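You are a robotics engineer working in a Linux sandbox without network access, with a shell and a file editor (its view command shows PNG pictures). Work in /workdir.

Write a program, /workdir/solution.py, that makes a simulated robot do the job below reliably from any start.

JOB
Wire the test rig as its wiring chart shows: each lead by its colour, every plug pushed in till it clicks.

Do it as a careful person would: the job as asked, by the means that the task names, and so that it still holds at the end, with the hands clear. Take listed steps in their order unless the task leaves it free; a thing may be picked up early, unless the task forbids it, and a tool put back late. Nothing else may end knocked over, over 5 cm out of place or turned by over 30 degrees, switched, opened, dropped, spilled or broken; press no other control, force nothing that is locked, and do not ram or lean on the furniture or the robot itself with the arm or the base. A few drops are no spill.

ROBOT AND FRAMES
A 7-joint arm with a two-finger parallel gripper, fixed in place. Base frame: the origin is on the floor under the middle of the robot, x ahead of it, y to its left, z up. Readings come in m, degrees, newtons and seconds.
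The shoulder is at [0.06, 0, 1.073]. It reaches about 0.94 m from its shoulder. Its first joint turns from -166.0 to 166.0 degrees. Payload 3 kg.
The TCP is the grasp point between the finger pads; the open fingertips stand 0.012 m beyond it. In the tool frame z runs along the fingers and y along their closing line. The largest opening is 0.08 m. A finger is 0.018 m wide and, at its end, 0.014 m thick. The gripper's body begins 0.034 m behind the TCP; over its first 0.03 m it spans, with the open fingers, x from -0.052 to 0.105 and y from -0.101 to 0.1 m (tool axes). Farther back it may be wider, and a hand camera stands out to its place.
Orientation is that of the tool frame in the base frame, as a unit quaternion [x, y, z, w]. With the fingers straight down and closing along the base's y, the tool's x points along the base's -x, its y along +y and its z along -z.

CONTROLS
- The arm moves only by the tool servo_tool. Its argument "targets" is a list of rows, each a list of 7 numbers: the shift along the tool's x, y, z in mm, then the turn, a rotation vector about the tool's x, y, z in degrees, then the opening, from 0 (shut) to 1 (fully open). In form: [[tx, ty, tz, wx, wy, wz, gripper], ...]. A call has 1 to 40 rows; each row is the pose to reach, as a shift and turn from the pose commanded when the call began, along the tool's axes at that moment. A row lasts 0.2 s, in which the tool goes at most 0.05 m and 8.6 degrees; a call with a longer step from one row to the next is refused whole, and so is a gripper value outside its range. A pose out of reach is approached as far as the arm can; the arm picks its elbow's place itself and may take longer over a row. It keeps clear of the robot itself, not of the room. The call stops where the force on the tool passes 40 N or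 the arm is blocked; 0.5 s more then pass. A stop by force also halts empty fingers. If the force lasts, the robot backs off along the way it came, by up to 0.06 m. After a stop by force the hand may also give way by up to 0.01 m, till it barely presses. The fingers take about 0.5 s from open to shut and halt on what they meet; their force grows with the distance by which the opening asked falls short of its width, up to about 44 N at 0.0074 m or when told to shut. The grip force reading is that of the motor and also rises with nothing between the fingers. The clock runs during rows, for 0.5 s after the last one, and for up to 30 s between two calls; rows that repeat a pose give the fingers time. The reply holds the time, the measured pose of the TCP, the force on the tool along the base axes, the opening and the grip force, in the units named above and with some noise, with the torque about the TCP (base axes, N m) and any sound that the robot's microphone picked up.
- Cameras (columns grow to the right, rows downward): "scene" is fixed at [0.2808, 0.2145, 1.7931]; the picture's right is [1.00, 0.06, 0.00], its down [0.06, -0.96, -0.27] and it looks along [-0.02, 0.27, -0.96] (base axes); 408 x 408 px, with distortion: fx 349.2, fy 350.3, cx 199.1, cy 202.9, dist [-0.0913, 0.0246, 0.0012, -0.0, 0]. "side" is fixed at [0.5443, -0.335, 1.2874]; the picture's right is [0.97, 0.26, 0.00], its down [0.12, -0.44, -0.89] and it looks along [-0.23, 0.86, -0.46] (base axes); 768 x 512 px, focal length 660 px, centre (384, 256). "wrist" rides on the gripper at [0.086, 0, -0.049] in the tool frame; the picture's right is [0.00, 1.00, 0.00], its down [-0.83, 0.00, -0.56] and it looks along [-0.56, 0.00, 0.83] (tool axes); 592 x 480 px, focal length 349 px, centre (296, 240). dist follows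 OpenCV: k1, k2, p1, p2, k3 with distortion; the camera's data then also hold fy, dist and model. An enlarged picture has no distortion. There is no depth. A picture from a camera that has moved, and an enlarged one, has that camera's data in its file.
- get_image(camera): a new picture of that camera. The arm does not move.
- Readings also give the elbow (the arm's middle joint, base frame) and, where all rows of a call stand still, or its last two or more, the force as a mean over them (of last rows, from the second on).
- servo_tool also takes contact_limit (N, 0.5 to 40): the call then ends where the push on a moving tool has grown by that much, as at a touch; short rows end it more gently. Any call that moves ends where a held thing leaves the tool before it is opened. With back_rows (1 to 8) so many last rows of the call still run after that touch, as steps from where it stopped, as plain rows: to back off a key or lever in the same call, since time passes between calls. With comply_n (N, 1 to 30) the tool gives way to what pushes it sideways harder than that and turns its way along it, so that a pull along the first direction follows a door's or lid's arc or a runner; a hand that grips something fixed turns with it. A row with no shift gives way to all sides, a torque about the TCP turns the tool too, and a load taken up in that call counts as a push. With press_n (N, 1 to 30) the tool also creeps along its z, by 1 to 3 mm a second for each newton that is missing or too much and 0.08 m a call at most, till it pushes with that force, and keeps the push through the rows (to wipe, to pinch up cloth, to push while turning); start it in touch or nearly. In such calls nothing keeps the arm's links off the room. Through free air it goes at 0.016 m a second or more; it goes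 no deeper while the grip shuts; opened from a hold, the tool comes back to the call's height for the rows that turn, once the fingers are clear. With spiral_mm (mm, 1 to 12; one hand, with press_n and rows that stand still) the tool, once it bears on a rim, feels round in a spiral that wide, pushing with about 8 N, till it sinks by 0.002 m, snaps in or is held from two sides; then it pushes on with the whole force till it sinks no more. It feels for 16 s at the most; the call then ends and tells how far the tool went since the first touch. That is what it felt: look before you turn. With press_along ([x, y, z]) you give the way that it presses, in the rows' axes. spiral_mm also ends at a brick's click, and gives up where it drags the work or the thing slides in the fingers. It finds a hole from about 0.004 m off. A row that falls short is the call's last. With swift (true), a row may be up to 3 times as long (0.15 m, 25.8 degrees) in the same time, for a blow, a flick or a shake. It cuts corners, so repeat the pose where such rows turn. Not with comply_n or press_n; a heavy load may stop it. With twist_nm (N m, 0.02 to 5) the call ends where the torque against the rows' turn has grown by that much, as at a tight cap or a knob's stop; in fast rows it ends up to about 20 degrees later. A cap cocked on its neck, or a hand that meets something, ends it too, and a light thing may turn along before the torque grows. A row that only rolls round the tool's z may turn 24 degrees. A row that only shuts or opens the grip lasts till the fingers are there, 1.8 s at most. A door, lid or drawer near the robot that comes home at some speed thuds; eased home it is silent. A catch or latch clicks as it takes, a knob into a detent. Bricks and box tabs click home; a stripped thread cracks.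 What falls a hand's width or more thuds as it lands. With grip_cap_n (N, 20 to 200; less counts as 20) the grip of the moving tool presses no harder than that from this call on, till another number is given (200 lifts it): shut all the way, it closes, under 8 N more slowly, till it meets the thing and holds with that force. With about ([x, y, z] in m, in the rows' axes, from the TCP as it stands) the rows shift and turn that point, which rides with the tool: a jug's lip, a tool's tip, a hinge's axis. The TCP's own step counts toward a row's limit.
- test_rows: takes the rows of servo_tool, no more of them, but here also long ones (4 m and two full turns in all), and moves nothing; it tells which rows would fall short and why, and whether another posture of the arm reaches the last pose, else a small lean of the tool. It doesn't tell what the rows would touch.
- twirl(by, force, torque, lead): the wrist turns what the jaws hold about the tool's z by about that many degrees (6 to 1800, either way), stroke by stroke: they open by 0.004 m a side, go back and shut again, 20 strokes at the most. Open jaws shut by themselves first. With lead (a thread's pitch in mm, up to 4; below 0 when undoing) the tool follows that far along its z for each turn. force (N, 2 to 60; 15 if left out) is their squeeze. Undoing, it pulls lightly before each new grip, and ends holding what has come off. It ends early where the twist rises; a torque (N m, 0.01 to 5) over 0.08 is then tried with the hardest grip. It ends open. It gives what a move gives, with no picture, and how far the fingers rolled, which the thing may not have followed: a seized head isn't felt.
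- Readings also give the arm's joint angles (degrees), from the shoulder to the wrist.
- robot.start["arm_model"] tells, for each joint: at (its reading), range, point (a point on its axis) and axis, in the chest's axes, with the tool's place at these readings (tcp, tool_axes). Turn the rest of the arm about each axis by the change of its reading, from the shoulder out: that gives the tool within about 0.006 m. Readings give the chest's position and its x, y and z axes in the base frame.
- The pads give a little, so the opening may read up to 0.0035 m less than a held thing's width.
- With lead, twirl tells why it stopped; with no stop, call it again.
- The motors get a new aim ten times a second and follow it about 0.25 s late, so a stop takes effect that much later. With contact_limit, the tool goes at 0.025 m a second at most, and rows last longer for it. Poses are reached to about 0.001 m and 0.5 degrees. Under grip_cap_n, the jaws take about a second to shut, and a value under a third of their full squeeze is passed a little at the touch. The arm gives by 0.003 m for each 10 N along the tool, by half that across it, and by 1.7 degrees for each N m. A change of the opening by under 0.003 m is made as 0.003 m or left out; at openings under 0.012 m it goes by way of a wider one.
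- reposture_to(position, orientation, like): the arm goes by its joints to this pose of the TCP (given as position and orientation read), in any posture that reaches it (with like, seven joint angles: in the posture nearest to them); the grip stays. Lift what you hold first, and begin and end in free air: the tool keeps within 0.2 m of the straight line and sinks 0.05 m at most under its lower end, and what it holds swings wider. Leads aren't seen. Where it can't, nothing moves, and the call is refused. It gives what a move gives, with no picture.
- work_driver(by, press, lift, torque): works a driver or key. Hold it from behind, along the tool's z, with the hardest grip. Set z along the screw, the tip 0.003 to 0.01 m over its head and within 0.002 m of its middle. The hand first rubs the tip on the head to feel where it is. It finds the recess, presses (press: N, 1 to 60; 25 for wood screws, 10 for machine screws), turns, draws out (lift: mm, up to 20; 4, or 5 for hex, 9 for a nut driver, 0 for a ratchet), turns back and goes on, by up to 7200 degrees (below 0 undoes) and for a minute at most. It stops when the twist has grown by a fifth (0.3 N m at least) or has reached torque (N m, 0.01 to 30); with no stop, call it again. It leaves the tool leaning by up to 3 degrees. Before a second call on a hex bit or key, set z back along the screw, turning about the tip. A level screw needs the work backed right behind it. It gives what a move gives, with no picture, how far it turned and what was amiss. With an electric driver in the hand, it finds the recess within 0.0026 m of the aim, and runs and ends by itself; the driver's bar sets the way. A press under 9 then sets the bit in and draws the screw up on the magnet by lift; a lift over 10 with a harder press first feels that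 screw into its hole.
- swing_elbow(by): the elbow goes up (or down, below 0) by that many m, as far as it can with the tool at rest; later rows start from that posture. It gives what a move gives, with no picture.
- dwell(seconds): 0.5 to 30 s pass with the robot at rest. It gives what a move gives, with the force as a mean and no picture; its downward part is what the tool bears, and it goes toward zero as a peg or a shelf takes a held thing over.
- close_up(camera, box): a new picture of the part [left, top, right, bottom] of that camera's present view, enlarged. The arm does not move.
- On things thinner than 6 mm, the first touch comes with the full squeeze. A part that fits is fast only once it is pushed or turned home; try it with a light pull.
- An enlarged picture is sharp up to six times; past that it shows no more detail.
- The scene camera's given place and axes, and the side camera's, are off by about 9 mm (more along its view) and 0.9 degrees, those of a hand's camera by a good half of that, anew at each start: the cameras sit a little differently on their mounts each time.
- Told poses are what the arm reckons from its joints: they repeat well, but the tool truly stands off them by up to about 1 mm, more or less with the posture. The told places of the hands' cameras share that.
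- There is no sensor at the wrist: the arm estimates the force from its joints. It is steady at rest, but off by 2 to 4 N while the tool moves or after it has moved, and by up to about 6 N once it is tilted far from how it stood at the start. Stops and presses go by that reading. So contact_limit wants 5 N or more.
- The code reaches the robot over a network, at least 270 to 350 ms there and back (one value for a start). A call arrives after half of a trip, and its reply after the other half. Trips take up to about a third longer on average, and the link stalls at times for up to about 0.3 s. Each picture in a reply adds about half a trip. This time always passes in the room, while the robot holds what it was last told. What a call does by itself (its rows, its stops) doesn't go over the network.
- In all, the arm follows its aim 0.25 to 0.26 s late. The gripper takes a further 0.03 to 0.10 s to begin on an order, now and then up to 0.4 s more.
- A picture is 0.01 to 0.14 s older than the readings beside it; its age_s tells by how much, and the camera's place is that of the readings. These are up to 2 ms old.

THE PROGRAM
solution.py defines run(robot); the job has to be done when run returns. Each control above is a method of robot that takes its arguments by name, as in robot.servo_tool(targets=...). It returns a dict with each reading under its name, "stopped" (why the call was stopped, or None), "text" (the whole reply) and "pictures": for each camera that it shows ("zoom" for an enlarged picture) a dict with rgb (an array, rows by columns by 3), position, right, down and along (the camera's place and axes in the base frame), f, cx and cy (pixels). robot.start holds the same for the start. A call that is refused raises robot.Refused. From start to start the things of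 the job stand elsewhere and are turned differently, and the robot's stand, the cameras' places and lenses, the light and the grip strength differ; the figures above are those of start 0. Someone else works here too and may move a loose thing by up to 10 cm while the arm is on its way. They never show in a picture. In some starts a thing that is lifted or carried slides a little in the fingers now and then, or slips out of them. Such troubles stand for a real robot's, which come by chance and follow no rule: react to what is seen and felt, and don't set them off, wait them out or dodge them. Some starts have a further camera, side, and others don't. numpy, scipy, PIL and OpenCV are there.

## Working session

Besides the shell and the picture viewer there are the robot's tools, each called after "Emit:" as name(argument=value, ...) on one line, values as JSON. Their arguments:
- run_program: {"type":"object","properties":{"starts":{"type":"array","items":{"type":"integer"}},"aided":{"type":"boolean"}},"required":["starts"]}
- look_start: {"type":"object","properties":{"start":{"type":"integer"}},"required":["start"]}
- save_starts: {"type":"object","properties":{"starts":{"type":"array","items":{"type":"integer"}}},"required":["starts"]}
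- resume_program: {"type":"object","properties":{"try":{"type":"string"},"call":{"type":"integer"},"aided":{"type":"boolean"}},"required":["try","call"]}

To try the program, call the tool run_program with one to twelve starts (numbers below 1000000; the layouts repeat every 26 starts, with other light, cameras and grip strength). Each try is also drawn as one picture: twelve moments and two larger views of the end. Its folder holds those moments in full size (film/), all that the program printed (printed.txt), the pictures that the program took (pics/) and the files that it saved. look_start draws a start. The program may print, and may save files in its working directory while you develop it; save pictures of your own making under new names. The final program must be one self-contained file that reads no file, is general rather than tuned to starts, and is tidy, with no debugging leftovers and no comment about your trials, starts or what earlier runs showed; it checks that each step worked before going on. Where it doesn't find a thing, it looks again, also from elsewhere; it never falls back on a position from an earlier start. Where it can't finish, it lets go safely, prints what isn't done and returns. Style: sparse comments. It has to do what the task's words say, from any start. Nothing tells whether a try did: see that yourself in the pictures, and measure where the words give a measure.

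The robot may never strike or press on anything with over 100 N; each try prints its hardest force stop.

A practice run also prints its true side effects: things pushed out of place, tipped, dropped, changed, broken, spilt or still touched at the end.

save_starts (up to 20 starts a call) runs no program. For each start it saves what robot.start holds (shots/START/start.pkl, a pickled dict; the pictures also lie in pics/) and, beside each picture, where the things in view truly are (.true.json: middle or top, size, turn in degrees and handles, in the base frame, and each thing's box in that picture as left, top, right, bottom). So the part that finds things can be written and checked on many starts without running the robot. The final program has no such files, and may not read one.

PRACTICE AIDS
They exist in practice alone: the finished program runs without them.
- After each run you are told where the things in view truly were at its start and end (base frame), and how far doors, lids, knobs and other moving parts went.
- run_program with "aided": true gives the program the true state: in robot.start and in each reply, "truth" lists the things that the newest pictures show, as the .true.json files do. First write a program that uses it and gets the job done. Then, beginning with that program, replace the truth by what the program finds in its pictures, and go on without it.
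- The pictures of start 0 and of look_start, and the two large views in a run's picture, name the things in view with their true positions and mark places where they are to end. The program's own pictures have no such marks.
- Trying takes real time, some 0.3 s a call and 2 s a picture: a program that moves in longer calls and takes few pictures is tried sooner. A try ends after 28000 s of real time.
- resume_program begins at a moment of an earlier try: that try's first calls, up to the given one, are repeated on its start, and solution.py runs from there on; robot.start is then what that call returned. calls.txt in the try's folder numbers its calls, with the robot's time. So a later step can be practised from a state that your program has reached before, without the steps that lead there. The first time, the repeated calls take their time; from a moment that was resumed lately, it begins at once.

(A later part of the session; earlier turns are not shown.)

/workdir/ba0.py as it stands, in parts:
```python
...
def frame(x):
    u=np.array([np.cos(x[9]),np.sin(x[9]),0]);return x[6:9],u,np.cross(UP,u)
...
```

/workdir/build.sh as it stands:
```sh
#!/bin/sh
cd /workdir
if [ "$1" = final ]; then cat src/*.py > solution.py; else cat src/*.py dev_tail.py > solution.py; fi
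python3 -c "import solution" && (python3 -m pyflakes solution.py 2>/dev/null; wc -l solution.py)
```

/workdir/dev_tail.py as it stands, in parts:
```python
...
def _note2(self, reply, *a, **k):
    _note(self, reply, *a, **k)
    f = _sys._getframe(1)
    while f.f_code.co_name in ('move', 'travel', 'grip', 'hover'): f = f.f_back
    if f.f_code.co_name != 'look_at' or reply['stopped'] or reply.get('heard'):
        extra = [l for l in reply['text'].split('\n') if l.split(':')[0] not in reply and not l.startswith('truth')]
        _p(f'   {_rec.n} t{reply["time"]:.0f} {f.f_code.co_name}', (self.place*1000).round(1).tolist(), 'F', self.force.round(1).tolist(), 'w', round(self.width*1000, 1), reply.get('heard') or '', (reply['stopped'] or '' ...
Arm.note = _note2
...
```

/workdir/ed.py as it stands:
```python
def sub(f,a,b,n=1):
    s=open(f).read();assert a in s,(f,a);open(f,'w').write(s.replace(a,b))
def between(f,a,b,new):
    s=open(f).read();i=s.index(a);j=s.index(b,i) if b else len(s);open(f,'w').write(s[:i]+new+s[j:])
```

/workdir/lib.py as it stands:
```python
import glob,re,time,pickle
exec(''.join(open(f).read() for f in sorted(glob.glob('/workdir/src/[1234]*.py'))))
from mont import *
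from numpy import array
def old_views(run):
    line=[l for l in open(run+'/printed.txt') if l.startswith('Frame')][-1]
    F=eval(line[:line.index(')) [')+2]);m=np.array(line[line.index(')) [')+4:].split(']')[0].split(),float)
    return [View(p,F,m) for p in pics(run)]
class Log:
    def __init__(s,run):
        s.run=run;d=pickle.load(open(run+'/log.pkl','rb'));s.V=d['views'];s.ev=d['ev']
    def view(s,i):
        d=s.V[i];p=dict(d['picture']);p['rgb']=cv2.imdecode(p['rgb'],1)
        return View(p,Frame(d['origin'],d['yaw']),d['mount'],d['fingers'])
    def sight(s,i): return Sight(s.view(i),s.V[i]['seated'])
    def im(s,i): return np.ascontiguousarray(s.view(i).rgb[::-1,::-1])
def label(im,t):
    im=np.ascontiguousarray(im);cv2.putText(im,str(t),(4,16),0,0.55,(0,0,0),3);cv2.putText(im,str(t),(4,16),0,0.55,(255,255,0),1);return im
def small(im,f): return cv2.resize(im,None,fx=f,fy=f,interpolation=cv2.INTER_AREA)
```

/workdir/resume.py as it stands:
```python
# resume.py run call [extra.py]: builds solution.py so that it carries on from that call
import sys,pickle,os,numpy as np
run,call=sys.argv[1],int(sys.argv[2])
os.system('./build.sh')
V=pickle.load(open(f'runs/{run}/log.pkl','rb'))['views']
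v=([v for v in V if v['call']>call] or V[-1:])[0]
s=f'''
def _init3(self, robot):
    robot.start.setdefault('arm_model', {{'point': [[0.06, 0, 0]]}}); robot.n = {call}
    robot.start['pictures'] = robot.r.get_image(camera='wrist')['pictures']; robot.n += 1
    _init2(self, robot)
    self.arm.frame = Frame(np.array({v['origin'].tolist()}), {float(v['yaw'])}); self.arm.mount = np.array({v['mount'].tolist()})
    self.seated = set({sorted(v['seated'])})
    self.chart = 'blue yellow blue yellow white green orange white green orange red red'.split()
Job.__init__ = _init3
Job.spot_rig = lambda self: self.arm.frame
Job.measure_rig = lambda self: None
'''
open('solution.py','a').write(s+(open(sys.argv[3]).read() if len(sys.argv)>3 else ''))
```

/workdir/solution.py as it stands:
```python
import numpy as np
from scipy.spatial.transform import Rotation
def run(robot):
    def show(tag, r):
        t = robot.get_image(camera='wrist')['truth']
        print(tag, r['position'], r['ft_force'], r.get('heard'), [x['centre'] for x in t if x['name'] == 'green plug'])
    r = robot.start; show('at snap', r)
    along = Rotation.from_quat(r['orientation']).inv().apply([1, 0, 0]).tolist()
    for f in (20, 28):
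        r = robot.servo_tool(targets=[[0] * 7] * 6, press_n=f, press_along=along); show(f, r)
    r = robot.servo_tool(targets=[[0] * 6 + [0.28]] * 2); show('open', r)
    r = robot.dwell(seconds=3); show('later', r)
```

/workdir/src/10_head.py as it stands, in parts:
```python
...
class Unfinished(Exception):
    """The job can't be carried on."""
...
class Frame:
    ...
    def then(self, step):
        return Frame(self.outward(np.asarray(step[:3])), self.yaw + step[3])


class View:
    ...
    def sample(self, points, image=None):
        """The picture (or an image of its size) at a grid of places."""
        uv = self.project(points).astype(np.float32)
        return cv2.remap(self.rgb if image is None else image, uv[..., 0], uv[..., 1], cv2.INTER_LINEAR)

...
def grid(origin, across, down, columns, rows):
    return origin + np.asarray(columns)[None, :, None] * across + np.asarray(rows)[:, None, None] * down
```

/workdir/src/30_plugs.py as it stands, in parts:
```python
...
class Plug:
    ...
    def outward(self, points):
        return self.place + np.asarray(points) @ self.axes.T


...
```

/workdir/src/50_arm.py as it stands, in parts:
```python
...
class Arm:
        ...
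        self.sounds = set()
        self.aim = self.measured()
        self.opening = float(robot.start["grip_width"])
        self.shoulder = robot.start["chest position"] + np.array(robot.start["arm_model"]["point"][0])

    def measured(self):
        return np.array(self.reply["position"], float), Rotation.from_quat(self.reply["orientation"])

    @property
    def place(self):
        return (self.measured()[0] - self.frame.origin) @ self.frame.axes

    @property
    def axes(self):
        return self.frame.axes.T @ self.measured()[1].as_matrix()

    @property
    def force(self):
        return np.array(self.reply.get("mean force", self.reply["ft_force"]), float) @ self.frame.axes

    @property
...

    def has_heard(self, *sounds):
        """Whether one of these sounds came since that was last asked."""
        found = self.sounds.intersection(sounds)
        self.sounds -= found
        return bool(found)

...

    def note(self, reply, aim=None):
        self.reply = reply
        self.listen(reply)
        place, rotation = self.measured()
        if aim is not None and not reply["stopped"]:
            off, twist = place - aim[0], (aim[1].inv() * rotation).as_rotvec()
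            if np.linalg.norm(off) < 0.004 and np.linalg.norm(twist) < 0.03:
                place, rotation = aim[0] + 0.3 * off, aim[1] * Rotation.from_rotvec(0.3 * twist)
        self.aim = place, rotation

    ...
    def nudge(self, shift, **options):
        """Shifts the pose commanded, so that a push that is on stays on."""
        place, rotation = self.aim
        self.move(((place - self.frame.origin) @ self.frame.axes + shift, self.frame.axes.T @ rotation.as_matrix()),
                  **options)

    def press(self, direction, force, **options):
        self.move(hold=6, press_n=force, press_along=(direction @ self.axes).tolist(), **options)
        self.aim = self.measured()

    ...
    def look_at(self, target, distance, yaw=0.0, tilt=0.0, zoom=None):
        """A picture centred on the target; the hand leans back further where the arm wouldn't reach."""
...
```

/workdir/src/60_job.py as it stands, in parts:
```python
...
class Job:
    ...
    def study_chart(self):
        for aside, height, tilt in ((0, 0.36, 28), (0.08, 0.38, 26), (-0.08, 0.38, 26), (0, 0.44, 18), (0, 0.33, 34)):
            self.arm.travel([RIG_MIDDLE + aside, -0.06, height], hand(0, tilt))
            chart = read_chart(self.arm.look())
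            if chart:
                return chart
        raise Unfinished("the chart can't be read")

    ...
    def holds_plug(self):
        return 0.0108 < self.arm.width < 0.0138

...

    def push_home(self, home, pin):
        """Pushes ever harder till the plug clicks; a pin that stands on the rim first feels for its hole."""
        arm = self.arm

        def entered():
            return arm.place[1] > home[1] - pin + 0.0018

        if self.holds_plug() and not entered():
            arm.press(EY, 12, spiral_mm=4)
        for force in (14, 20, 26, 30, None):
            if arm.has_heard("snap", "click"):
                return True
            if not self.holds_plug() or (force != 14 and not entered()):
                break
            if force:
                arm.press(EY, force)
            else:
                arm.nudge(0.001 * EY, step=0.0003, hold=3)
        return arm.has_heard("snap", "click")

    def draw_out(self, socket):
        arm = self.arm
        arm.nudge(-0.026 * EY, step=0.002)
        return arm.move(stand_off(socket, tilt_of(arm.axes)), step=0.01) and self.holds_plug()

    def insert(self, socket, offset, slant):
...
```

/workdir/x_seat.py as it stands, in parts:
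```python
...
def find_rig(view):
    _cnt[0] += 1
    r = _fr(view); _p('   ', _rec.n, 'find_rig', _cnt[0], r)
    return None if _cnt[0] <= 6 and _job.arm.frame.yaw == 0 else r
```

```bash
cd /workdir && python3 - <<'E'
from ed import *
f='src/60_job.py';a='src/50_arm.py'
between(f,'    def push_home(','    def draw_out(','''    def push_home(self, home, pin):
        """Pushes ever harder till the plug clicks, then on to its stop. A pin on the rim first feels for its hole."""
        arm = self.arm

        def entered():
            return arm.place[1] > home[1] - pin + 0.0018

        def wants_more():
            return "snap" not in arm.sounds and self.holds_plug()

        if wants_more() and not entered():
            arm.press(EY, 12, spiral_mm=4)
        if wants_more():
            arm.press(EY, 14)
        for force in (20, 26, 30):
            if wants_more() and entered():
                arm.press(EY, force)
        if wants_more() and entered():
            arm.nudge(0.001 * EY, step=0.0003, hold=3)
        clicked = arm.has_heard("snap")
        if clicked and self.holds_plug():
            arm.press(EY, 24)
        return clicked

''')
sub(f,'''            arm.has_heard("snap", "click")
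''','''            arm.sounds.discard("snap")
''')
between(a,'    def has_heard(','    def note(','''    def has_heard(self, sound):
        """Whether this sound came since that was last asked."""
        heard = sound in self.sounds
        self.sounds.discard(sound)
        return heard

    def listen(self, reply):
        heard = str(reply.get("heard")).replace("click", "snap")
        self.sounds.update(sound for sound in ("snap", "pop") if sound in heard)

''')
sub(a,'''    @property
    def force(self):
        return np.array(self.reply.get("mean force", self.reply["ft_force"]), float) @ self.frame.axes

''','')
sub('dev_tail.py',"self.force.round(1)","(np.array(reply.get('mean force', reply['ft_force'])) @ self.frame.axes).round(1)")
E
./build.sh final; python3 -m pyflakes solution.py; python3 -m pycodestyle --max-line-length=120 solution.py 2>&1 | head; awk 'length>120' solution.py; grep -n -B3 "^# -----" solution.py | cut -c1-60; sed -n '/^# -* the job/,$p' solution.py
```

```text
1339 solution.py
python3.13: No module named pycodestyle
132-    return origin + np.asarray(columns)[None, :, None] *
133-
134-
135:# ------------------------------------------------------
--
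298-    return colours if all(colours.count(c) == 2 for c in
299-
300-
301:# ------------------------------------------------------
--
563-    return trail
564-
565-
566:# ------------------------------------------------------
--
656-    return plug.yaw == plug.pitch == 0 and plug.place[1]
657-
658-
659:# ------------------------------------------------------
--
825-        return min(tows, key=lambda g: g.cost, default=N
826-
827-
828:# ------------------------------------------------------
--
963-        return self.look(box=zoom and self.box_round(tar
964-
965-
966:# ------------------------------------------------------
# ---------------------------------------------------------------- the job

RING_VIEWS = ((0.09, 0.22, 35, 15), (0.13, 0.2, -15, 18), (0.30, 0.2, 0, -10),
              (0.36, 0.22, 35, 15), (0.52, 0.22, -35, 15), (0.58, 0.2, 15, 18))
CLEAR_HEIGHT, CARRY_HEIGHT = 0.11, 0.072
PATIENCE = 5  # failed goes at a lead before the others have their turn


def stand_off(socket, tilt):
    """The hand's pose before a socket, with the socket in sight just over the held plug."""
    return [SOCKETS[socket, 0], -0.064, np.interp(tilt, [-5, 12, 28], [0.068, 0.0485, 0.04])], hand(0, tilt)


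class Job:
    def __init__(self, robot):
        self.arm = Arm(robot)
        self.chart = None
        self.seated = set()
        self.failures = Counter()  # by colour and by socket
        self.tows = Counter()
        self.tried = []
        self.lying = {}

    def spot_rig(self):
        """Takes the rig's rough frame from whichever camera shows it, with the hand moved aside if none does."""
        arm = self.arm
        place, axes = arm.place, arm.axes
        cameras = [c for c in ("scene", "wrist", "side") if c in arm.robot.start["pictures"]]
        for swing in (0, -20, -35, 10, 35):
            if swing:
                aside = turn("z", swing)
                arm.move((arm.shoulder + aside @ (place - arm.shoulder) + 0.05 * EZ, aside @ axes))
            for camera in cameras[:None if swing else 2]:
                view = arm.look(camera) if swing else View(arm.robot.start["pictures"][camera], arm.frame)
                pose = find_rig(view)
                if pose is not None:
                    frame = arm.frame.then(pose)
                    x, y, z = (arm.shoulder - frame.origin) @ frame.axes
                    if -0.3 < x < 0.95 and -0.9 < y < -0.35 and 0.15 < z < 0.5:
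                        arm.frame = frame
                        return True
        return False

    def measure_rig(self):
        arm = self.arm
        for distance, yaw in ((0.5, 0), (0.56, 10), (0.6, -10)):
            pose = find_rig(arm.look_at([RIG_MIDDLE, 0, 0.042], distance, yaw, 3))
            if pose is not None:
                arm.frame = arm.frame.then(pose)
                break
        else:
            raise Unfinished("the hand's camera doesn't show the rig")
        self.chart = self.chart or self.study_chart()
        for further in (0, 0.02, 0.04):
            views = [arm.look_at([x, 0, 0.042], distance + further, yaw, tilt) for x, distance, yaw, tilt in RING_VIEWS]
            sightings = [(view.picture, find_rings(view, 0.02)) for view in views]
            if sum(len(rings) >= 2 for _, rings in sightings) >= 4:
                frame, mount, miss = adjust(sightings, arm.frame)
                if miss < 0.8:
                    arm.frame, arm.mount = frame, mount
                    arm.frame, arm.mount, _ = adjust(sightings, frame, self.feel_table())
                    return
        raise Unfinished("the sockets weren't found")

    def feel_table(self):
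        """The table's height in the base frame, from light touches on bare spots; None if it wasn't felt."""
        arm, axes, heights = self.arm, hand(0, 4), []
        for x in (RIG_MIDDLE + 0.12, RIG_MIDDLE - 0.12):
            spot = Sight(arm.look_at([x, -0.11, 0], 0.28, 0, -12)).bare_spot([x, -0.14, 0])
            touch = grip_place(spot, 0, 4, 0)
            if arm.move(([*touch[:2], CLEAR_HEIGHT], axes), (touch + 0.02 * EZ, axes), opening=0.002):
                if arm.move((touch + 0.009 * EZ, axes), step=0.002, contact_limit=6):
                    arm.move((touch - 0.01 * EZ, axes), step=0.0004, contact_limit=5)
                if arm.reply["stopped"] and abs(arm.place[2] - touch[2]) < 0.008:
                    heights.append(arm.frame.origin[2] + arm.place[2] - touch[2])
            self.let_go()
        return min(heights, default=None)

    def study_chart(self):
        for aside, height, tilt in ((0, 0.36, 28), (0.08, 0.38, 26), (-0.08, 0.38, 26), (0, 0.44, 18), (0, 0.33, 34)):
            self.arm.travel([RIG_MIDDLE + aside, -0.06, height], hand(0, tilt))
            chart = read_chart(self.arm.look())
            if chart:
                return chart
        raise Unfinished("the chart can't be read")

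    def open_sockets(self, colour=None):
        return [k for k, c in enumerate(self.chart) if k not in self.seated and colour in (c, None)]

    def survey(self, colours):
        """The loose plugs of these leads. Notes where each lead lies."""
        wanted = {c: len(self.open_sockets(c)) for c in colours}
        row = SOCKETS[[c in colours for c in self.chart], 0]
        low, high, middle = row[0], row[-1], (row[0] + row[-1]) / 2
        stops = [(middle, 0, -12)] if high - low < 0.3 else [(high - 0.11, 0, -12), (low + 0.12, 0, -12)]
        stops += [(middle + 0.08, 20, -22), (middle - 0.08, -20, 4), (high + 0.08, 0, -20), (low - 0.06, 20, -20)]
        plugs, self.lying = [], dict.fromkeys(PIN, np.zeros((0, 3)))
        for x, yaw, tilt in stops:
            sight = Sight(self.arm.look_at([x, -0.09, 0], 0.35, yaw, tilt), self.seated)
            for colour in PIN:
                self.lying[colour] = np.r_[self.lying[colour], sight.places[sight.lead(colour)][::3]]
            seen, plugs = plugs + find_plugs(sight, colours), []
            for plug in sorted(seen, key=lambda p: -p.score):
                same = [p for p in plugs if p.colour == plug.colour]
                if len(same) < wanted[plug.colour] and all(np.linalg.norm(p.place - plug.place) > 0.011 for p in plugs):
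                    plugs.append(plug)
            if sum(p.score > 0.8 for p in plugs) == sum(wanted.values()):
                break
        return plugs

    def next_plug(self):
        """A plug and its socket: the other end of a lead that is begun, else the first end of the best lead."""
        left = Counter(self.chart[k] for k in self.open_sockets())
        rank = {c: (self.failures[c] // PATIENCE, count) for c, count in left.items()}
        colours = [c for c in left if rank[c] == min(rank.values())]
        if self.failures[colours[0]] >= 3 * PATIENCE:
            raise Unfinished("some plugs couldn't be found, taken or pushed home")
        plugs = self.survey(colours)
        if not plugs:
            self.failures.update(3 * colours)
            return None, None
        colour = first_lead(plugs, self.lying, self.chart)
        ends = sorted((p for p in plugs if p.colour == colour), key=lambda p: p.outward(-0.09 * EY)[0])
        sockets = self.open_sockets(colour)
        if len(ends) == 1:
            return ends[0], min(sockets, key=lambda k: abs(SOCKETS[k, 0] - ends[0].place[0]))

        def cost(i):
            plug, other = ends[i], ends[1 - i]
            way = np.abs(plug.place - SOCKETS[sockets[i]]) @ [8, 4, 0]
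            ease = plain_grasp_fits(plug, self.seated) + 2 * plug.score
            return way + self.failures[sockets[i]] + hindrance(other, [sockets[i]]) - ease

        i = min((0, 1), key=cost)
        return ends[i], sockets[i]

    def obstacles(self, colour):
        """Points of all that hangs from the rig, and of the other leads on the table."""
        points = [np.zeros((0, 3))]
        for other in set(self.chart):
            sockets = [k for k in self.seated if self.chart[k] == other]
            if sockets:
                points.append(hanging(sockets))
            if len(sockets) < 2 and other != colour:
                points.append(self.lying[other])
        return np.concatenate(points)

    def plan(self, plug, socket, sights):
        planner = Planner(plug, sights, self.seated, self.arm.spare_reach, self.tried)
        direct, toll = planner.direct(socket), 0.7 + self.tows[socket]
        tow = planner.tow(self.obstacles(plug.colour)) if not direct or direct.cost > toll + 0.3 else None
        return tow if tow and (not direct or toll + 0.7 * tow.cost < direct.cost) else direct

    def approach(self, plug, socket):
        """Looks at the plug from close by and goes over it. Gives the plug as it lies, and a grasp if there is one."""
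        arm, sights = self.arm, []
        aside = (0.055 + 0.015 * (self.failures[socket] % 3)) * plug.axes[:, 0]
        for side in (-1, 1):
            target = np.minimum(plug.outward(-0.01 * EY), [1, -0.05, 1]) + side * aside
            sights.append(Sight(arm.look_at(np.minimum(target, [1, -0.03, 1]), 0.19, 0, -12), self.seated))
        plug = place_plug(plug, sights)
        first = plug and self.plan(plug, socket, sights)
        if not first or not self.hover(first):
            return plug, None
        sights.append(Sight(arm.look(), self.seated))
        if not lies_still(plug, sights[-1]):
            return plug, None
        plug = refine_plug(plug, sights)
        grasp = self.plan(plug, socket, sights)
        if grasp and abs(grasp.yaw - first.yaw) > 25 and not self.hover(grasp):
            return plug, None
        return plug, grasp

    def hover(self, grasp):
        if self.arm.travel([*grasp.place[:2], CLEAR_HEIGHT], grasp.axes):
            return True
        self.tried.append(grasp)
        return False

    def take(self, grasp):
        """Lowers the fingers and shuts them; tells whether they hold anything."""
        arm, axes = self.arm, grasp.axes
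        if not arm.move((grasp.place - 0.06 * axes[:, 2], axes), opening=grasp.opening, hold=2):
            return False
        arm.move((grasp.place - 0.03 * axes[:, 2], axes), step=0.012)
        for short, step in ((0.016, 0.005), (0.003, 0.002), (0, 0.0005)):
            if not arm.reply["stopped"]:
                arm.move((grasp.place - short * axes[:, 2], axes), step=step, contact_limit=6)
        if arm.place[2] > grasp.place[2] + 0.0035:
            return False
        arm.grip(0)
        return self.holds_anything()

    def holds_anything(self):
        return self.arm.opening == 0 and self.arm.width > 0.001

    def holds_plug(self):
        return 0.0108 < self.arm.width < 0.0138

    def let_go(self):
        """Opens the fingers and lifts them; where a cable is caught on them, they narrow and give way to it."""
        arm = self.arm
        if arm.opening == 0:
            arm.grip(max(arm.width + 0.01, 0.022 if arm.place[2] > 0.035 else 0.028))
        for opening in (arm.opening, 0.02, 0.012, 0.012):
            axes, rise = arm.axes, CLEAR_HEIGHT - arm.place[2]
            if rise < 0.01 or arm.move((arm.place - rise * axes[:, 2], axes), opening=opening, contact_limit=8):
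                return
            if arm.place[1] < -0.06 and hand_fits(arm.place + 0.015 * EY, axes, self.seated):
                arm.nudge(0.015 * EY, contact_limit=8)

    def held_plug(self, colour, offset, slant):
        """Where a plug is that has this place in the tool's frame and this slant to it."""
        axes = self.arm.axes
        return Plug(colour, self.arm.place + axes @ offset, heading(-axes[:, 0]), tilt_of(axes) - slant)

    def lay_down(self, colour=None):
        """Brings whatever the fingers hold down to a free place on the table."""
        arm = self.arm
        if not self.holds_anything():
            return
        here, tilt = arm.place, np.clip(tilt_of(arm.axes), 0, 18)
        spots = free_spots(Plug(colour, here, 0.0), self.obstacles(colour), self.seated, arm.spare_reach)
        spot = spots[0][1].place if spots else [here[0], -0.16]
        arm.move((np.minimum(here, [1, -0.06, 1]), arm.axes), ([*spot[:2], max(here[2], 0.02)], hand(0, tilt)),
                 ([*spot[:2], 0.018], hand(0, tilt)), contact_limit=6)

    def carry(self, socket, slant):
        """Draws the pin out from under whatever hangs over it, and brings the plug over the leads to its socket."""
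        arm, axes = self.arm, self.arm.axes
        back = arm.place + 0.004 * EZ + 0.022 * unit(axes[:, 0] * [1, 1, 0])
        back[1] = min(back[1], arm.place[1], -0.07)
        over = [SOCKETS[socket, 0], -0.072, CARRY_HEIGHT], hand(0, slant)
        return arm.move((arm.place + 0.003 * EZ, axes), (back, axes), ([*back[:2], CARRY_HEIGHT], axes),
                        over, stand_off(socket, slant), contact_limit=9) and self.holds_plug()

    def push_home(self, home, pin):
        """Pushes ever harder till the plug clicks, then on to its stop. A pin on the rim first feels for its hole."""
        arm = self.arm

        def entered():
            return arm.place[1] > home[1] - pin + 0.0018

        def wants_more():
            return "snap" not in arm.sounds and self.holds_plug()

        if wants_more() and not entered():
            arm.press(EY, 12, spiral_mm=4)
        if wants_more():
            arm.press(EY, 14)
        for force in (20, 26, 30):
            if wants_more() and entered():
                arm.press(EY, force)
        if wants_more() and entered():
            arm.nudge(0.001 * EY, step=0.0003, hold=3)
        clicked = arm.has_heard("snap")
        if clicked and self.holds_plug():
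            arm.press(EY, 24)
        return clicked

    def draw_out(self, socket):
        arm = self.arm
        arm.nudge(-0.026 * EY, step=0.002)
        return arm.move(stand_off(socket, tilt_of(arm.axes)), step=0.01) and self.holds_plug()

    def insert(self, socket, offset, slant):
        """Sights the held plug against its socket and pushes it in."""
        arm, colour = self.arm, self.chart[socket]
        pin = PIN[colour]
        for _ in range(3):
            view = arm.look(box=arm.box_round(arm.place + 0.002 * arm.axes[:, 2], 200))
            plug = fit_held(self.held_plug(colour, offset, slant), view, socket)
            if plug.score > FAINTLY_SEEN:
                offset, slant = (plug.place - arm.place) @ arm.axes, tilt_of(arm.axes) - plug.pitch
            if plug.colour != colour or not LEAST_SLANT < slant < MOST_SLANT or offset[0] > 0.0045:
                return False
            shift, score = ring_shift(view, SOCKETS[socket])
            axes = hand(0, slant)
            home = SOCKETS[socket] + shift * (score > 0.5) - BODY_HALF * EY - axes @ offset
            arm.sounds.discard("snap")
            if arm.move((home - (pin + 0.016) * EY, axes), (home - (pin + 0.004) * EY, axes), contact_limit=7):
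                arm.move((home - (pin - 0.005) * EY, axes), step=0.001, contact_limit=11)
                if self.push_home(home, pin):
                    return True
            if not self.draw_out(socket):
                return False
        return False

    def connect(self, plug, socket):
        """One go at getting a plug into its socket, or into a better place; tells whether that went as planned."""
        arm = self.arm
        plug, grasp = self.approach(plug, socket)
        if not grasp:
            return False
        self.tows[socket] += bool(grasp.tow_to)
        if not self.take(grasp) or not (grasp.tow_to or self.holds_plug()):
            self.tried.append(grasp)
            return False
        if grasp.tow_to:
            end, axes = grasp.tow_to[0], hand(grasp.tow_to[1], grasp.tilt)
            arm.move((arm.place + 0.005 * EZ, arm.axes), (end + 0.005 * EZ, axes), (end + 0.001 * EZ, axes),
                     contact_limit=7)
            return self.tows[socket] < 4
        offset, slant = (plug.place - arm.place) @ arm.axes * [1, 0, 1], grasp.tilt - plug.pitch
        if self.carry(socket, slant) and self.insert(socket, offset, slant):
            self.seated.add(socket)
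            return True
        self.lay_down(plug.colour)
        return False

    def reseat(self, socket, plug):
        """Takes a plug that stands loose in its socket and pushes it home."""
        arm, axes = self.arm, hand(0, 18)
        grasp = Grasp(plug.outward(-0.003 * EY) - 0.006 * axes[:, 2], 0, 18, 0.032, 0)
        if self.hover(grasp) and self.take(grasp):
            offset = (plug.place - arm.place) @ axes * [1, 0, 1]
            if self.draw_out(socket) and self.insert(socket, offset, grasp.tilt - plug.pitch):
                self.seated.add(socket)
            else:
                self.lay_down(plug.colour)
        self.let_go()

    def inspect(self, sockets):
        """Looks at the sockets, counts as seated only what still is, and pushes home what stands loose."""
        for group in np.array_split(sockets, (len(sockets) + 2) // 3):
            middle, seen = SOCKETS[group].mean(0) - 0.02 * EY, {}
            expected = self.seated.intersection(group.tolist())
            for yaw, tilt in ((0, 14), (18, 6), (-18, 20)):
                view = self.arm.look_at(middle, 0.22, yaw, tilt, zoom=290)
                for k in group.tolist():
                    plug = seat_of(k, view)
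                    if plug.colour == self.chart[k] and plug.score > (seen[k].score if k in seen else FAINTLY_SEEN):
                        seen[k] = plug
                gone = {k for k in expected if k not in seen or not is_home(seen[k])}
                if not gone and all(seen[k].score > CLEARLY_SEEN for k in expected):
                    break
            self.seated -= gone
            self.failures.update(self.chart[k] for k in gone)
            for k in seen.keys() - self.seated:
                self.reseat(k, seen[k])

    def wire(self):
        self.measure_rig()
        while self.open_sockets():
            plug, socket = self.next_plug()
            went_well = plug and self.connect(plug, socket)
            self.let_go()
            if plug and not went_well:
                self.failures.update([plug.colour, socket])
                self.inspect([socket])
            if self.arm.has_heard("pop") or not plug or not self.open_sockets():
                self.inspect(range(len(SOCKETS)))

    def withdraw(self):
        self.lay_down()
        self.let_go()
        self.arm.look_at([RIG_MIDDLE, -0.05, 0.02], 0.44, 0, -5)

    def undone(self):
        if not self.chart:
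            return "no lead is plugged in"
        return "open sockets, from the left: " + ", ".join(f"{k + 1} ({self.chart[k]})" for k in self.open_sockets())


def run(robot):
    job = Job(robot)
    if not job.spot_rig():
        print("Not done: the rig wasn't found;", job.undone())
        return
    try:
        job.wire()
    except (Unfinished, robot.Refused) as reason:
        print(f"Not done: {reason};", job.undone())
    job.withdraw()
python3.13: No module named pyflakes
```

```bash
cd /workdir && python3 - <<'E'
from ed import *
f='src/60_job.py'
between(f,'    def measure_rig(self):','        for further in','''    def face_rig(self):
        arm = self.arm
        for distance, yaw in ((0.5, 0), (0.56, 10), (0.6, -10)):
            pose = find_rig(arm.look_at([RIG_MIDDLE, 0, 0.042], distance, yaw, 3))
            if pose is not None:
                arm.frame = arm.frame.then(pose)
                return
        raise Unfinished("the hand's camera doesn't show the rig")

    def measure_rig(self):
        """Refines the rig's frame, and how the hand's camera sits on its mount."""
        arm = self.arm
''')
sub(f,'''        self.measure_rig()
        while''','''        self.face_rig()
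        self.chart = self.study_chart()
        self.measure_rig()
        while''')
sub(f,'''RING_VIEWS = ((0.09, 0.22, 35, 15), (0.13, 0.2, -15, 18), (0.30, 0.2, 0, -10),
''','''RING_VIEWS = ((0.09, 0.22, 35, 15), (0.13, 0.2, -15, 18), (0.30, 0.2, 0, -10),  # x, distance, yaw, tilt
''')
sub('resume.py',"Job.measure_rig = lambda self: None","Job.measure_rig = Job.face_rig = lambda self: None\nJob.study_chart = lambda self: self.chart")
E
./build.sh
cat > t11.py <<'E'
from lib import *
import sys
patch = grid(np.array([0, -12, 5]) * MM, MM * EX, MM * np.array([0, -1, -0.25]), np.arange(-2, 3), np.arange(10))
chart='blue yellow blue yellow white green orange white green orange red red'.split()
D={}
for r in sorted(sum([glob.glob(f'runs/{a}_*') for a in sys.argv[1:]],[])):
    L=Log(r)
    for e in L.ev:
        if e[0] in('fit_held','seat_of') and e[3][1]['score']>0.38:
            k=e[2][2] if e[0]=='fit_held' else e[2][0]
            p=Plug(**e[3][1]);c=np.median(L.view(e[2][1][1]).sample(p.outward(patch)),(0,1))
            h,s,v=hsv(c.reshape(1,1,3)).ravel()
            D.setdefault((chart[k],e[0]),[]).append(((h+60)%360-60,s,v))
for k in sorted(D):
    a=np.array(D[k]);print(k,len(a),a.min(0).round(2),a.max(0).round(2))
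E
python3 t11.py 009 011 013 015
```

```text
1429 solution.pyTraceback (most recent call last):
  File "/workdir/t11.py", line 10, in <module>
    k=e[2][2] if e[0]=='fit_held' else e[2][0]
      ~~~~^^^
IndexError: list index out of range
```

Emit:
run_program(starts=[104,105,108,109,115,117,119,126,128,106], aided=true)

```text
start 104: the program ran to its end; ended at 846 s after 391 calls; force stops 0; side effects: none; picture: runs/017_start104/film.png
truly, at the start (base frame, m): blue lead middle [0.12, 0.631, 0.743]; blue plug middle [0.121, 0.732, 0.746], turned -16.0 degrees; blue plug middle [0.172, 0.718, 0.746], turned -16.0 degrees; yellow lead middle [0.228, 0.485, 0.743]; yellow plug middle [0.224, 0.577, 0.746], turned -17.0 degrees; yellow plug middle [0.286, 0.583, 0.746], turned -23.0 degrees; white lead middle [0.244, 0.477, 0.745]; white plug middle [0.316, 0.548, 0.747], turned -61.0 degrees; white plug middle [0.34, 0.512, 0.746], turned -56.0 degrees; green lead middle [0.335, 0.389, 0.743]; green plug middle [0.407, 0.46, 0.746], turned -59.0 degrees; green plug middle [0.433, 0.415, 0.746], turned -62.0 degrees; orange lead middle [0.422, 0.343, 0.743]; orange plug middle [0.506, 0.402, 0.746], turned -70.0 degrees; orange plug middle [0.522, 0.353, 0.746], turned -70.0 degrees; red lead middle [0.52, 0.241, 0.743]
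truly, at the end (base frame, m): blue lead middle [0.175, 0.656, 0.761]; blue plug middle [0.196, 0.767, 0.782], turned -45.0 degrees; blue plug middle [0.286, 0.677, 0.782], turned -45.0 degrees; yellow lead middle [0.215, 0.614, 0.763]; yellow plug middle [0.243, 0.723, 0.782], turned -45.0 degrees; yellow plug middle [0.324, 0.641, 0.782], turned -45.0 degrees; white lead middle [0.355, 0.481, 0.762]; white plug middle [0.361, 0.604, 0.782], turned -45.0 degrees; white plug middle [0.48, 0.486, 0.782], turned -45.0 degrees; green lead middle [0.412, 0.432, 0.761]; green plug middle [0.396, 0.566, 0.782], turned -45.0 degrees; green plug middle [0.524, 0.439, 0.782], turned -45.0 degrees; orange lead middle [0.435, 0.408, 0.763]; orange plug middle [0.433, 0.529, 0.782], turned -45.0 degrees; orange plug middle [0.569, 0.394, 0.782], turned -46.0 degrees; red lead middle [0.561, 0.268, 0.762]
seated 12 tows {5: 2, 4: 1, 7: 1} fails cpu 80 real 1008

start 105: the program ran to its end; ended at 889 s after 419 calls; force stops 0; side effects: none; picture: runs/017_start105/film.png
truly, at the start (base frame, m): blue lead middle [0.058, 0.701, 0.743]; blue plug middle [0.137, 0.764, 0.746], turned -66.0 degrees; blue plug middle [0.158, 0.716, 0.746], turned -66.0 degrees; yellow lead middle [0.186, 0.515, 0.744]; yellow plug middle [0.23, 0.609, 0.746], turned -38.0 degrees; yellow plug middle [0.269, 0.575, 0.746], turned -40.0 degrees; white lead middle [0.235, 0.453, 0.744]; white plug middle [0.308, 0.522, 0.747], turned -61.0 degrees; white plug middle [0.337, 0.479, 0.746], turned -62.0 degrees; green lead middle [0.343, 0.369, 0.743]; green plug middle [0.38, 0.462, 0.746], turned -37.0 degrees; green plug middle [0.422, 0.431, 0.746], turned -37.0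 degrees; orange lead middle [0.457, 0.276, 0.743]; orange plug middle [0.498, 0.368, 0.746], turned -39.0 degrees; orange plug middle [0.539, 0.335, 0.746], turned -39.0 degrees; red lead middle [0.532, 0.172, 0.743]
truly, at the end (base frame, m): blue lead middle [0.174, 0.655, 0.766]; blue plug middle [0.195, 0.767, 0.782], turned -46.0 degrees; blue plug middle [0.286, 0.677, 0.782], turned -45.0 degrees; yellow lead middle [0.213, 0.617, 0.761]; yellow plug middle [0.243, 0.723, 0.782], turned -45.0 degrees; yellow plug middle [0.324, 0.641, 0.782], turned -45.0 degrees; white lead middle [0.354, 0.482, 0.761]; white plug middle [0.361, 0.604, 0.782], turned -45.0 degrees; white plug middle [0.48, 0.486, 0.782], turned -46.0 degrees; green lead middle [0.408, 0.436, 0.763]; green plug middle [0.397, 0.565, 0.782], turned -43.0 degrees; green plug middle [0.524, 0.439, 0.782], turned -45.0 degrees; orange lead middle [0.438, 0.407, 0.766]; orange plug middle [0.433, 0.529, 0.782], turned -45.0 degrees; orange plug middle [0.569, 0.394, 0.782], turned -45.0 degrees; red lead middle [0.562, 0.267, 0.762]
seated 12 tows {3: 1, 8: 2, 6: 1} fails y3@125 cpu 84 real 1097

start 108: the program ran to its end; ended at 876 s after 408 calls; force stops 0; side effects: none; picture: runs/017_start108/film.png
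truly, at the start (base frame, m): blue lead middle [0.634, 0.139, 0.737]; blue plug middle [0.702, 0.065, 0.747], turned -152.0 degrees; blue plug middle [0.657, 0.041, 0.747], turned -152.0 degrees; yellow lead middle [0.681, -0.013, 0.743]; yellow plug middle [0.77, -0.074, 0.746], turned -162.0 degrees; yellow plug middle [0.72, -0.089, 0.746], turned -162.0 degrees; white lead middle [0.501, -0.178, 0.745]; white plug middle [0.603, -0.178, 0.747], turned -102.0 degrees; white plug middle [0.591, -0.231, 0.747], turned -105.0 degrees; green lead middle [0.507, -0.184, 0.744]; green plug middle [0.543, -0.285, 0.746], turned -174.0 degrees; green plug middle [0.481, -0.278, 0.747], turned -178.0 degrees; orange lead middle [0.387, -0.297, 0.743]; orange plug middle [0.455, -0.372, 0.746], turned -153.0 degrees; orange plug middle [0.408, -0.396, 0.746], turned -153.0 degrees; red lead middle [0.221, -0.365, 0.743]
truly, at the end (base frame, m): blue lead middle [0.726, -0.033, 0.764]; blue plug middle [0.838, -0.054, 0.782], turned -135.0 degrees; blue plug middle [0.747, -0.145, 0.782], turned -136.0 degrees; yellow lead middle [0.671, -0.098, 0.762]; yellow plug middle [0.794, -0.101, 0.782], turned -135.0 degrees; yellow plug middle [0.712, -0.183, 0.782], turned -135.0 degrees; white lead middle [0.565, -0.242, 0.774]; white plug middle [0.675, -0.22, 0.782], turned -133.0 degrees; white plug middle [0.557, -0.339, 0.782], turned -135.0 degrees; green lead middle [0.504, -0.266, 0.761]; green plug middle [0.637, -0.255, 0.782], turned -135.0 degrees; green plug middle [0.51, -0.382, 0.782], turned -135.0 degrees; orange lead middle [0.468, -0.303, 0.762]; orange plug middle [0.6, -0.292, 0.782], turned -134.0 degrees; orange plug middle [0.464, -0.427, 0.782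], turned -136.0 degrees; red lead middle [0.338, -0.419, 0.764]
seated 12 tows {6: 1, 4: 1, 7: 2} fails cpu 84 real 1117

start 109: the program ran to its end; ended at 756 s after 346 calls; force stops 0; side effects: none; picture: runs/017_start109/film.png
truly, at the start (base frame, m): blue lead middle [0.06, 0.567, 0.742]; blue plug middle [0.105, 0.658, 0.746], turned -41.0 degrees; blue plug middle [0.144, 0.624, 0.746], turned -41.0 degrees; yellow lead middle [0.184, 0.518, 0.743]; yellow plug middle [0.212, 0.616, 0.746], turned -29.0 degrees; yellow plug middle [0.257, 0.591, 0.746], turned -32.0 degrees; white lead middle [0.278, 0.481, 0.743]; white plug middle [0.359, 0.544, 0.746], turned -67.0 degrees; white plug middle [0.379, 0.496, 0.746], turned -67.0 degrees; green lead middle [0.39, 0.339, 0.743]; green plug middle [0.421, 0.435, 0.746], turned -33.0 degrees; green plug middle [0.465, 0.407, 0.746], turned -33.0 degrees; orange lead middle [0.453, 0.218, 0.744]; orange plug middle [0.453, 0.319, 0.746], turned -14.0 degrees; orange plug middle [0.503, 0.306, 0.747], turned -15.0 degrees; red lead middle [0.517, 0.247, 0.743]
truly, at the end (base frame, m): blue lead middle [0.174, 0.656, 0.764]; blue plug middle [0.196, 0.767, 0.782], turned -45.0 degrees; blue plug middle [0.285, 0.676, 0.783], turned -47.0 degrees; yellow lead middle [0.216, 0.614, 0.761]; yellow plug middle [0.243, 0.723, 0.782], turned -45.0 degrees; yellow plug middle [0.325, 0.641, 0.782], turned -45.0 degrees; white lead middle [0.356, 0.481, 0.76]; white plug middle [0.361, 0.604, 0.782], turned -45.0 degrees; white plug middle [0.48, 0.486, 0.782], turned -45.0 degrees; green lead middle [0.399, 0.44, 0.763]; green plug middle [0.397, 0.566, 0.782], turned -45.0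 degrees; green plug middle [0.524, 0.439, 0.782], turned -45.0 degrees; orange lead middle [0.44, 0.4, 0.765]; orange plug middle [0.433, 0.529, 0.782], turned -45.0 degrees; orange plug middle [0.569, 0.394, 0.782], turned -45.0 degrees; red lead middle [0.562, 0.267, 0.762]
seated 12 tows {5: 1} fails cpu 71 real 970

start 115: the program ran to its end; ended at 797 s after 374 calls; force stops 0; side effects: none; picture: runs/017_start115/film.png
truly, at the start (base frame, m): blue lead middle [0.73, 0.066, 0.743]; blue plug middle [0.82, 0.022, 0.746], turned -131.0 degrees; blue plug middle [0.786, -0.018, 0.746], turned -131.0 degrees; yellow lead middle [0.599, -0.021, 0.743]; yellow plug middle [0.688, -0.073, 0.746], turned -135.0 degrees; yellow plug middle [0.652, -0.11, 0.746], turned -135.0 degrees; white lead middle [0.509, -0.143, 0.743]; white plug middle [0.6, -0.191, 0.746], turned -133.0 degrees; white plug middle [0.565, -0.229, 0.746], turned -133.0 degrees; green lead middle [0.449, -0.228, 0.743]; green plug middle [0.536, -0.278, 0.746], turned -135.0 degrees; green plug middle [0.499, -0.315, 0.746], turned -134.0 degrees; orange lead middle [0.379, -0.241, 0.744]; orange plug middle [0.437, -0.324, 0.747], turned -156.0 degrees; orange plug middle [0.392, -0.34, 0.746], turned -159.0 degrees; red lead middle [0.273, -0.379, 0.743]
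truly, at the end (base frame, m): blue lead middle [0.726, -0.033, 0.763]; blue plug middle [0.838, -0.054, 0.782], turned -135.0 degrees; blue plug middle [0.747, -0.145, 0.782], turned -135.0 degrees; yellow lead middle [0.685, -0.074, 0.761]; yellow plug middle [0.794, -0.101, 0.782], turned -135.0 degrees; yellow plug middle [0.712, -0.183, 0.782], turned -135.0 degrees; white lead middle [0.551, -0.215, 0.76]; white plug middle [0.675, -0.22, 0.782], turned -134.0 degrees; white plug middle [0.557, -0.339, 0.782], turned -135.0 degrees; green lead middle [0.526, -0.246, 0.766]; green plug middle [0.637, -0.255, 0.782], turned -135.0 degrees; green plug middle [0.51, -0.381, 0.782], turned -137.0 degrees; orange lead middle [0.471, -0.298, 0.765]; orange plug middle [0.6, -0.292, 0.782], turned -134.0 degrees; orange plug middle [0.465, -0.427, 0.782], turned -136.0 degrees; red lead middle [0.338, -0.42, 0.762]
seated 12 tows {6: 1, 8: 1, 5: 1} fails cpu 76 real 985

start 117: the program ran to its end; ended at 1485 s after 733 calls; force stops 0; side effects: none; picture: runs/017_start117/film.png
truly, at the start (base frame, m): blue lead middle [0.385, 0.468, 0.743]; blue plug middle [0.486, 0.487, 0.746], turned -94.0 degrees; blue plug middle [0.479, 0.433, 0.747], turned -95.0 degrees; yellow lead middle [0.475, 0.425, 0.743]; yellow plug middle [0.576, 0.443, 0.746], turned -95.0 degrees; yellow plug middle [0.572, 0.391, 0.746], turned -95.0 degrees; white lead middle [0.477, 0.279, 0.743]; white plug middle [0.56, 0.34, 0.746], turned -68.0 degrees; white plug middle [0.579, 0.292, 0.746], turned -68.0 degrees; green lead middle [0.491, 0.179, 0.744]; green plug middle [0.581, 0.223, 0.746], turned -78.0 degrees; green plug middle [0.592, 0.172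, 0.746], turned -81.0 degrees; orange lead middle [0.497, 0.096, 0.744]; orange plug middle [0.597, 0.095, 0.747], turned -107.0 degrees; orange plug middle [0.585, 0.043, 0.746], turned -105.0 degrees; red lead middle [0.441, -0.06, 0.743]
truly, at the end (base frame, m): blue lead middle [0.542, 0.502, 0.765]; blue plug middle [0.631, 0.554, 0.782], turned -90.0 degrees; blue plug middle [0.63, 0.427, 0.782], turned -92.0 degrees; yellow lead middle [0.537, 0.432, 0.761]; yellow plug middle [0.633, 0.49, 0.782], turned -90.0 degrees; yellow plug middle [0.633, 0.374, 0.782], turned -90.0 degrees; white lead middle [0.542, 0.234, 0.766]; white plug middle [0.633, 0.322, 0.782], turned -90.0 degrees; white plug middle [0.633, 0.154, 0.782], turned -90.0 degrees; green lead middle [0.541, 0.179, 0.764]; green plug middle [0.631, 0.27, 0.782], turned -89.0 degrees; green plug middle [0.63, 0.091, 0.781], turned -92.0 degrees; orange lead middle [0.512, 0.087, 0.763]; orange plug middle [0.5, 0.067, 0.749], turned -129.0 degrees; orange plug middle [0.629, 0.027, 0.781], turned -93.0 degrees; red lead middle [0.536, -0.058, 0.762]
Not done: some plugs couldn't be found, taken or pushed home; open sockets, from the left: 7 (orange)
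seated 11 tows {9: 1, 6: 2, 7: 1, 0: 2} fails o6@205 o6@225 o6@245 o6@265 o6@285 w7@346 o6@519 o6@539 o6@559 o6@579 o6@599 o6@611 o6@639 o6@667 o6@692 o6@713 cpu 140 real 1704

start 119: the program ran to its end; ended at 1076 s after 518 calls; force stops 0; side effects: none; picture: runs/017_start119/film.png
truly, at the start (base frame, m): blue lead middle [0.076, 0.648, 0.743]; blue plug middle [0.11, 0.743, 0.746], turned -35.0 degrees; blue plug middle [0.153, 0.713, 0.746], turned -35.0 degrees; yellow lead middle [0.188, 0.578, 0.743]; yellow plug middle [0.232, 0.671, 0.746], turned -40.0 degrees; yellow plug middle [0.272, 0.638, 0.746], turned -40.0 degrees; white lead middle [0.285, 0.44, 0.744]; white plug middle [0.281, 0.542, 0.746], turned -12.0 degrees; white plug middle [0.332, 0.533, 0.747], turned -14.0 degrees; green lead middle [0.333, 0.417, 0.744]; green plug middle [0.399, 0.496, 0.746], turned -53.0 degrees; green plug middle [0.425, 0.452, 0.746], turned -54.0 degrees; orange lead middle [0.404, 0.26, 0.746]; orange plug middle [0.394, 0.361, 0.746], turned -8.0 degrees; orange plug middle [0.445, 0.351, 0.747], turned -11.0 degrees; red lead middle [0.41, 0.242, 0.743]
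truly, at the end (base frame, m): blue lead middle [0.142, 0.692, 0.764]; blue plug middle [0.161, 0.802, 0.782], turned -43.0 degrees; blue plug middle [0.251, 0.712, 0.782], turned -45.0 degrees; yellow lead middle [0.18, 0.65, 0.761]; yellow plug middle [0.207, 0.759, 0.782], turned -45.0 degrees; yellow plug middle [0.289, 0.677, 0.782], turned -45.0 degrees; white lead middle [0.321, 0.516, 0.76]; white plug middle [0.326, 0.64, 0.782], turned -44.0 degrees; white plug middle [0.445, 0.521, 0.782], turned -45.0 degrees; green lead middle [0.363, 0.475, 0.761]; green plug middle [0.361, 0.601, 0.782], turned -45.0 degrees; green plug middle [0.488, 0.474, 0.782], turned -46.0 degrees; orange lead middle [0.404, 0.436, 0.765]; orange plug middle [0.398, 0.565, 0.782], turned -45.0 degrees; orange plug middle [0.534, 0.429, 0.782], turned -45.0 degrees; red lead middle [0.526, 0.303, 0.762]
seated 12 tows {8: 1, 5: 1, 2: 2} fails o9@428 o9@479 cpu 110 real 1221

start 126: the program ran to its end; ended at 837 s after 397 calls; force stops 0; side effects: none; picture: runs/017_start126/film.png
truly, at the start (base frame, m): blue lead middle [0.48, 0.624, 0.743]; blue plug middle [0.577, 0.652, 0.746], turned -89.0 degrees; blue plug middle [0.578, 0.6, 0.746], turned -89.0 degrees; yellow lead middle [0.478, 0.482, 0.743]; yellow plug middle [0.581, 0.483, 0.746], turned -104.0 degrees; yellow plug middle [0.568, 0.433, 0.746], turned -104.0 degrees; white lead middle [0.492, 0.387, 0.743]; white plug middle [0.592, 0.364, 0.746], turned -118.0 degrees; white plug middle [0.568, 0.318, 0.746], turned -118.0 degrees; green lead middle [0.463, 0.195, 0.743]; green plug middle [0.55, 0.245, 0.746], turned -75.0 degrees; green plug middle [0.563, 0.195, 0.746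], turned -75.0 degrees; orange lead middle [0.486, 0.046, 0.743]; orange plug middle [0.577, 0.09, 0.746], turned -79.0 degrees; orange plug middle [0.587, 0.038, 0.746], turned -79.0 degrees; red lead middle [0.492, -0.066, 0.743]
truly, at the end (base frame, m): blue lead middle [0.538, 0.54, 0.763]; blue plug middle [0.631, 0.604, 0.782], turned -90.0 degrees; blue plug middle [0.631, 0.476, 0.782], turned -91.0 degrees; yellow lead middle [0.537, 0.483, 0.762]; yellow plug middle [0.633, 0.54, 0.782], turned -90.0 degrees; yellow plug middle [0.633, 0.424, 0.782], turned -90.0 degrees; white lead middle [0.54, 0.291, 0.764]; white plug middle [0.633, 0.372, 0.782], turned -90.0 degrees; white plug middle [0.633, 0.204, 0.782], turned -90.0 degrees; green lead middle [0.543, 0.23, 0.761]; green plug middle [0.631, 0.32, 0.782], turned -90.0 degrees; green plug middle [0.631, 0.14, 0.782], turned -90.0 degrees; orange lead middle [0.544, 0.172, 0.764]; orange plug middle [0.631, 0.268, 0.782], turned -90.0 degrees; orange plug middle [0.631, 0.076, 0.782], turned -90.0 degrees; red lead middle [0.536, -0.008, 0.762]
seated 12 tows {6: 1, 7: 2, 0: 1} fails cpu 76 real 996

start 128: the program ran to its end; ended at 795 s after 360 calls; force stops 0; side effects: none; picture: runs/017_start128/film.png
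truly, at the start (base frame, m): blue lead middle [-0.004, 0.529, 0.741]; blue plug middle [0.051, 0.614, 0.746], turned -47.0 degrees; blue plug middle [0.086, 0.575, 0.746], turned -47.0 degrees; yellow lead middle [0.126, 0.492, 0.743]; yellow plug middle [0.19, 0.573, 0.746], turned -53.0 degrees; yellow plug middle [0.221, 0.531, 0.746], turned -53.0 degrees; white lead middle [0.185, 0.417, 0.743]; white plug middle [0.255, 0.493, 0.746], turned -57.0 degrees; white plug middle [0.283, 0.449, 0.746], turned -57.0 degrees; green lead middle [0.343, 0.333, 0.743]; green plug middle [0.359, 0.433, 0.746], turned -25.0 degrees; green plug middle [0.407, 0.411, 0.746], turned -25.0 degrees; orange lead middle [0.37, 0.275, 0.744]; orange plug middle [0.427, 0.358, 0.747], turned -51.0 degrees; orange plug middle [0.462, 0.319, 0.746], turned -50.0 degrees; red lead middle [0.474, 0.22, 0.743]
truly, at the end (base frame, m): blue lead middle [0.139, 0.62, 0.763]; blue plug middle [0.16, 0.732, 0.782], turned -45.0 degrees; blue plug middle [0.251, 0.641, 0.782], turned -45.0 degrees; yellow lead middle [0.18, 0.579, 0.761]; yellow plug middle [0.207, 0.688, 0.782], turned -45.0 degrees; yellow plug middle [0.289, 0.606, 0.782], turned -45.0 degrees; white lead middle [0.317, 0.446, 0.765]; white plug middle [0.326, 0.569, 0.782], turned -45.0 degrees; white plug middle [0.445, 0.45, 0.782], turned -45.0 degrees; green lead middle [0.363, 0.405, 0.76]; green plug middle [0.361, 0.531, 0.782], turned -45.0 degrees; green plug middle [0.488, 0.404, 0.782], turned -46.0 degrees; orange lead middle [0.405, 0.365, 0.767]; orange plug middle [0.534, 0.358, 0.782], turned 135.0 degrees; orange plug middle [0.398, 0.494, 0.782], turned 135.0 degrees; red lead middle [0.526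, 0.232, 0.763]
seated 12 tows {6: 1, 7: 1} fails cpu 77 real 948

start 106: the program ran to its end; ended at 855 s after 394 calls; force stops 0; side effects: none; picture: runs/017_start106/film.png
truly, at the start (base frame, m): blue lead middle [0.028, 0.596, 0.742]; blue plug middle [0.047, 0.695, 0.746], turned -26.0 degrees; blue plug middle [0.094, 0.672, 0.746], turned -26.0 degrees; yellow lead middle [0.138, 0.565, 0.743]; yellow plug middle [0.193, 0.652, 0.746], turned -47.0 degrees; yellow plug middle [0.229, 0.614, 0.746], turned -47.0 degrees; white lead middle [0.192, 0.478, 0.743]; white plug middle [0.26, 0.556, 0.746], turned -56.0 degrees; white plug middle [0.289, 0.512, 0.746], turned -56.0 degrees; green lead middle [0.3, 0.465, 0.743]; green plug middle [0.367, 0.546, 0.746], turned -62.0 degrees; green plug middle [0.392, 0.5, 0.746], turned -62.0 degrees; orange lead middle [0.416, 0.352, 0.743]; orange plug middle [0.433, 0.452, 0.746], turned -24.0 degrees; orange plug middle [0.48, 0.43, 0.746], turned -24.0 degrees; red lead middle [0.43, 0.193, 0.742]
truly, at the end (base frame, m): blue lead middle [0.136, 0.695, 0.763]; blue plug middle [0.16, 0.802, 0.782], turned -45.0 degrees; blue plug middle [0.251, 0.712, 0.782], turned -46.0 degrees; yellow lead middle [0.18, 0.65, 0.761]; yellow plug middle [0.207, 0.759, 0.782], turned -45.0 degrees; yellow plug middle [0.289, 0.677, 0.782], turned -45.0 degrees; white lead middle [0.32, 0.515, 0.764]; white plug middle [0.326, 0.64, 0.782], turned -45.0 degrees; white plug middle [0.445, 0.521, 0.782], turned -45.0 degrees; green lead middle [0.371, 0.472, 0.765]; green plug middle [0.361, 0.601, 0.782], turned -44.0 degrees; green plug middle [0.488, 0.474, 0.782], turned -45.0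 degrees; orange lead middle [0.405, 0.436, 0.761]; orange plug middle [0.398, 0.565, 0.782], turned -45.0 degrees; orange plug middle [0.533, 0.429, 0.782], turned -46.0 degrees; red lead middle [0.526, 0.303, 0.762]
seated 12 tows {5: 1, 8: 2, 2: 1} fails cpu 81 real 1034
```

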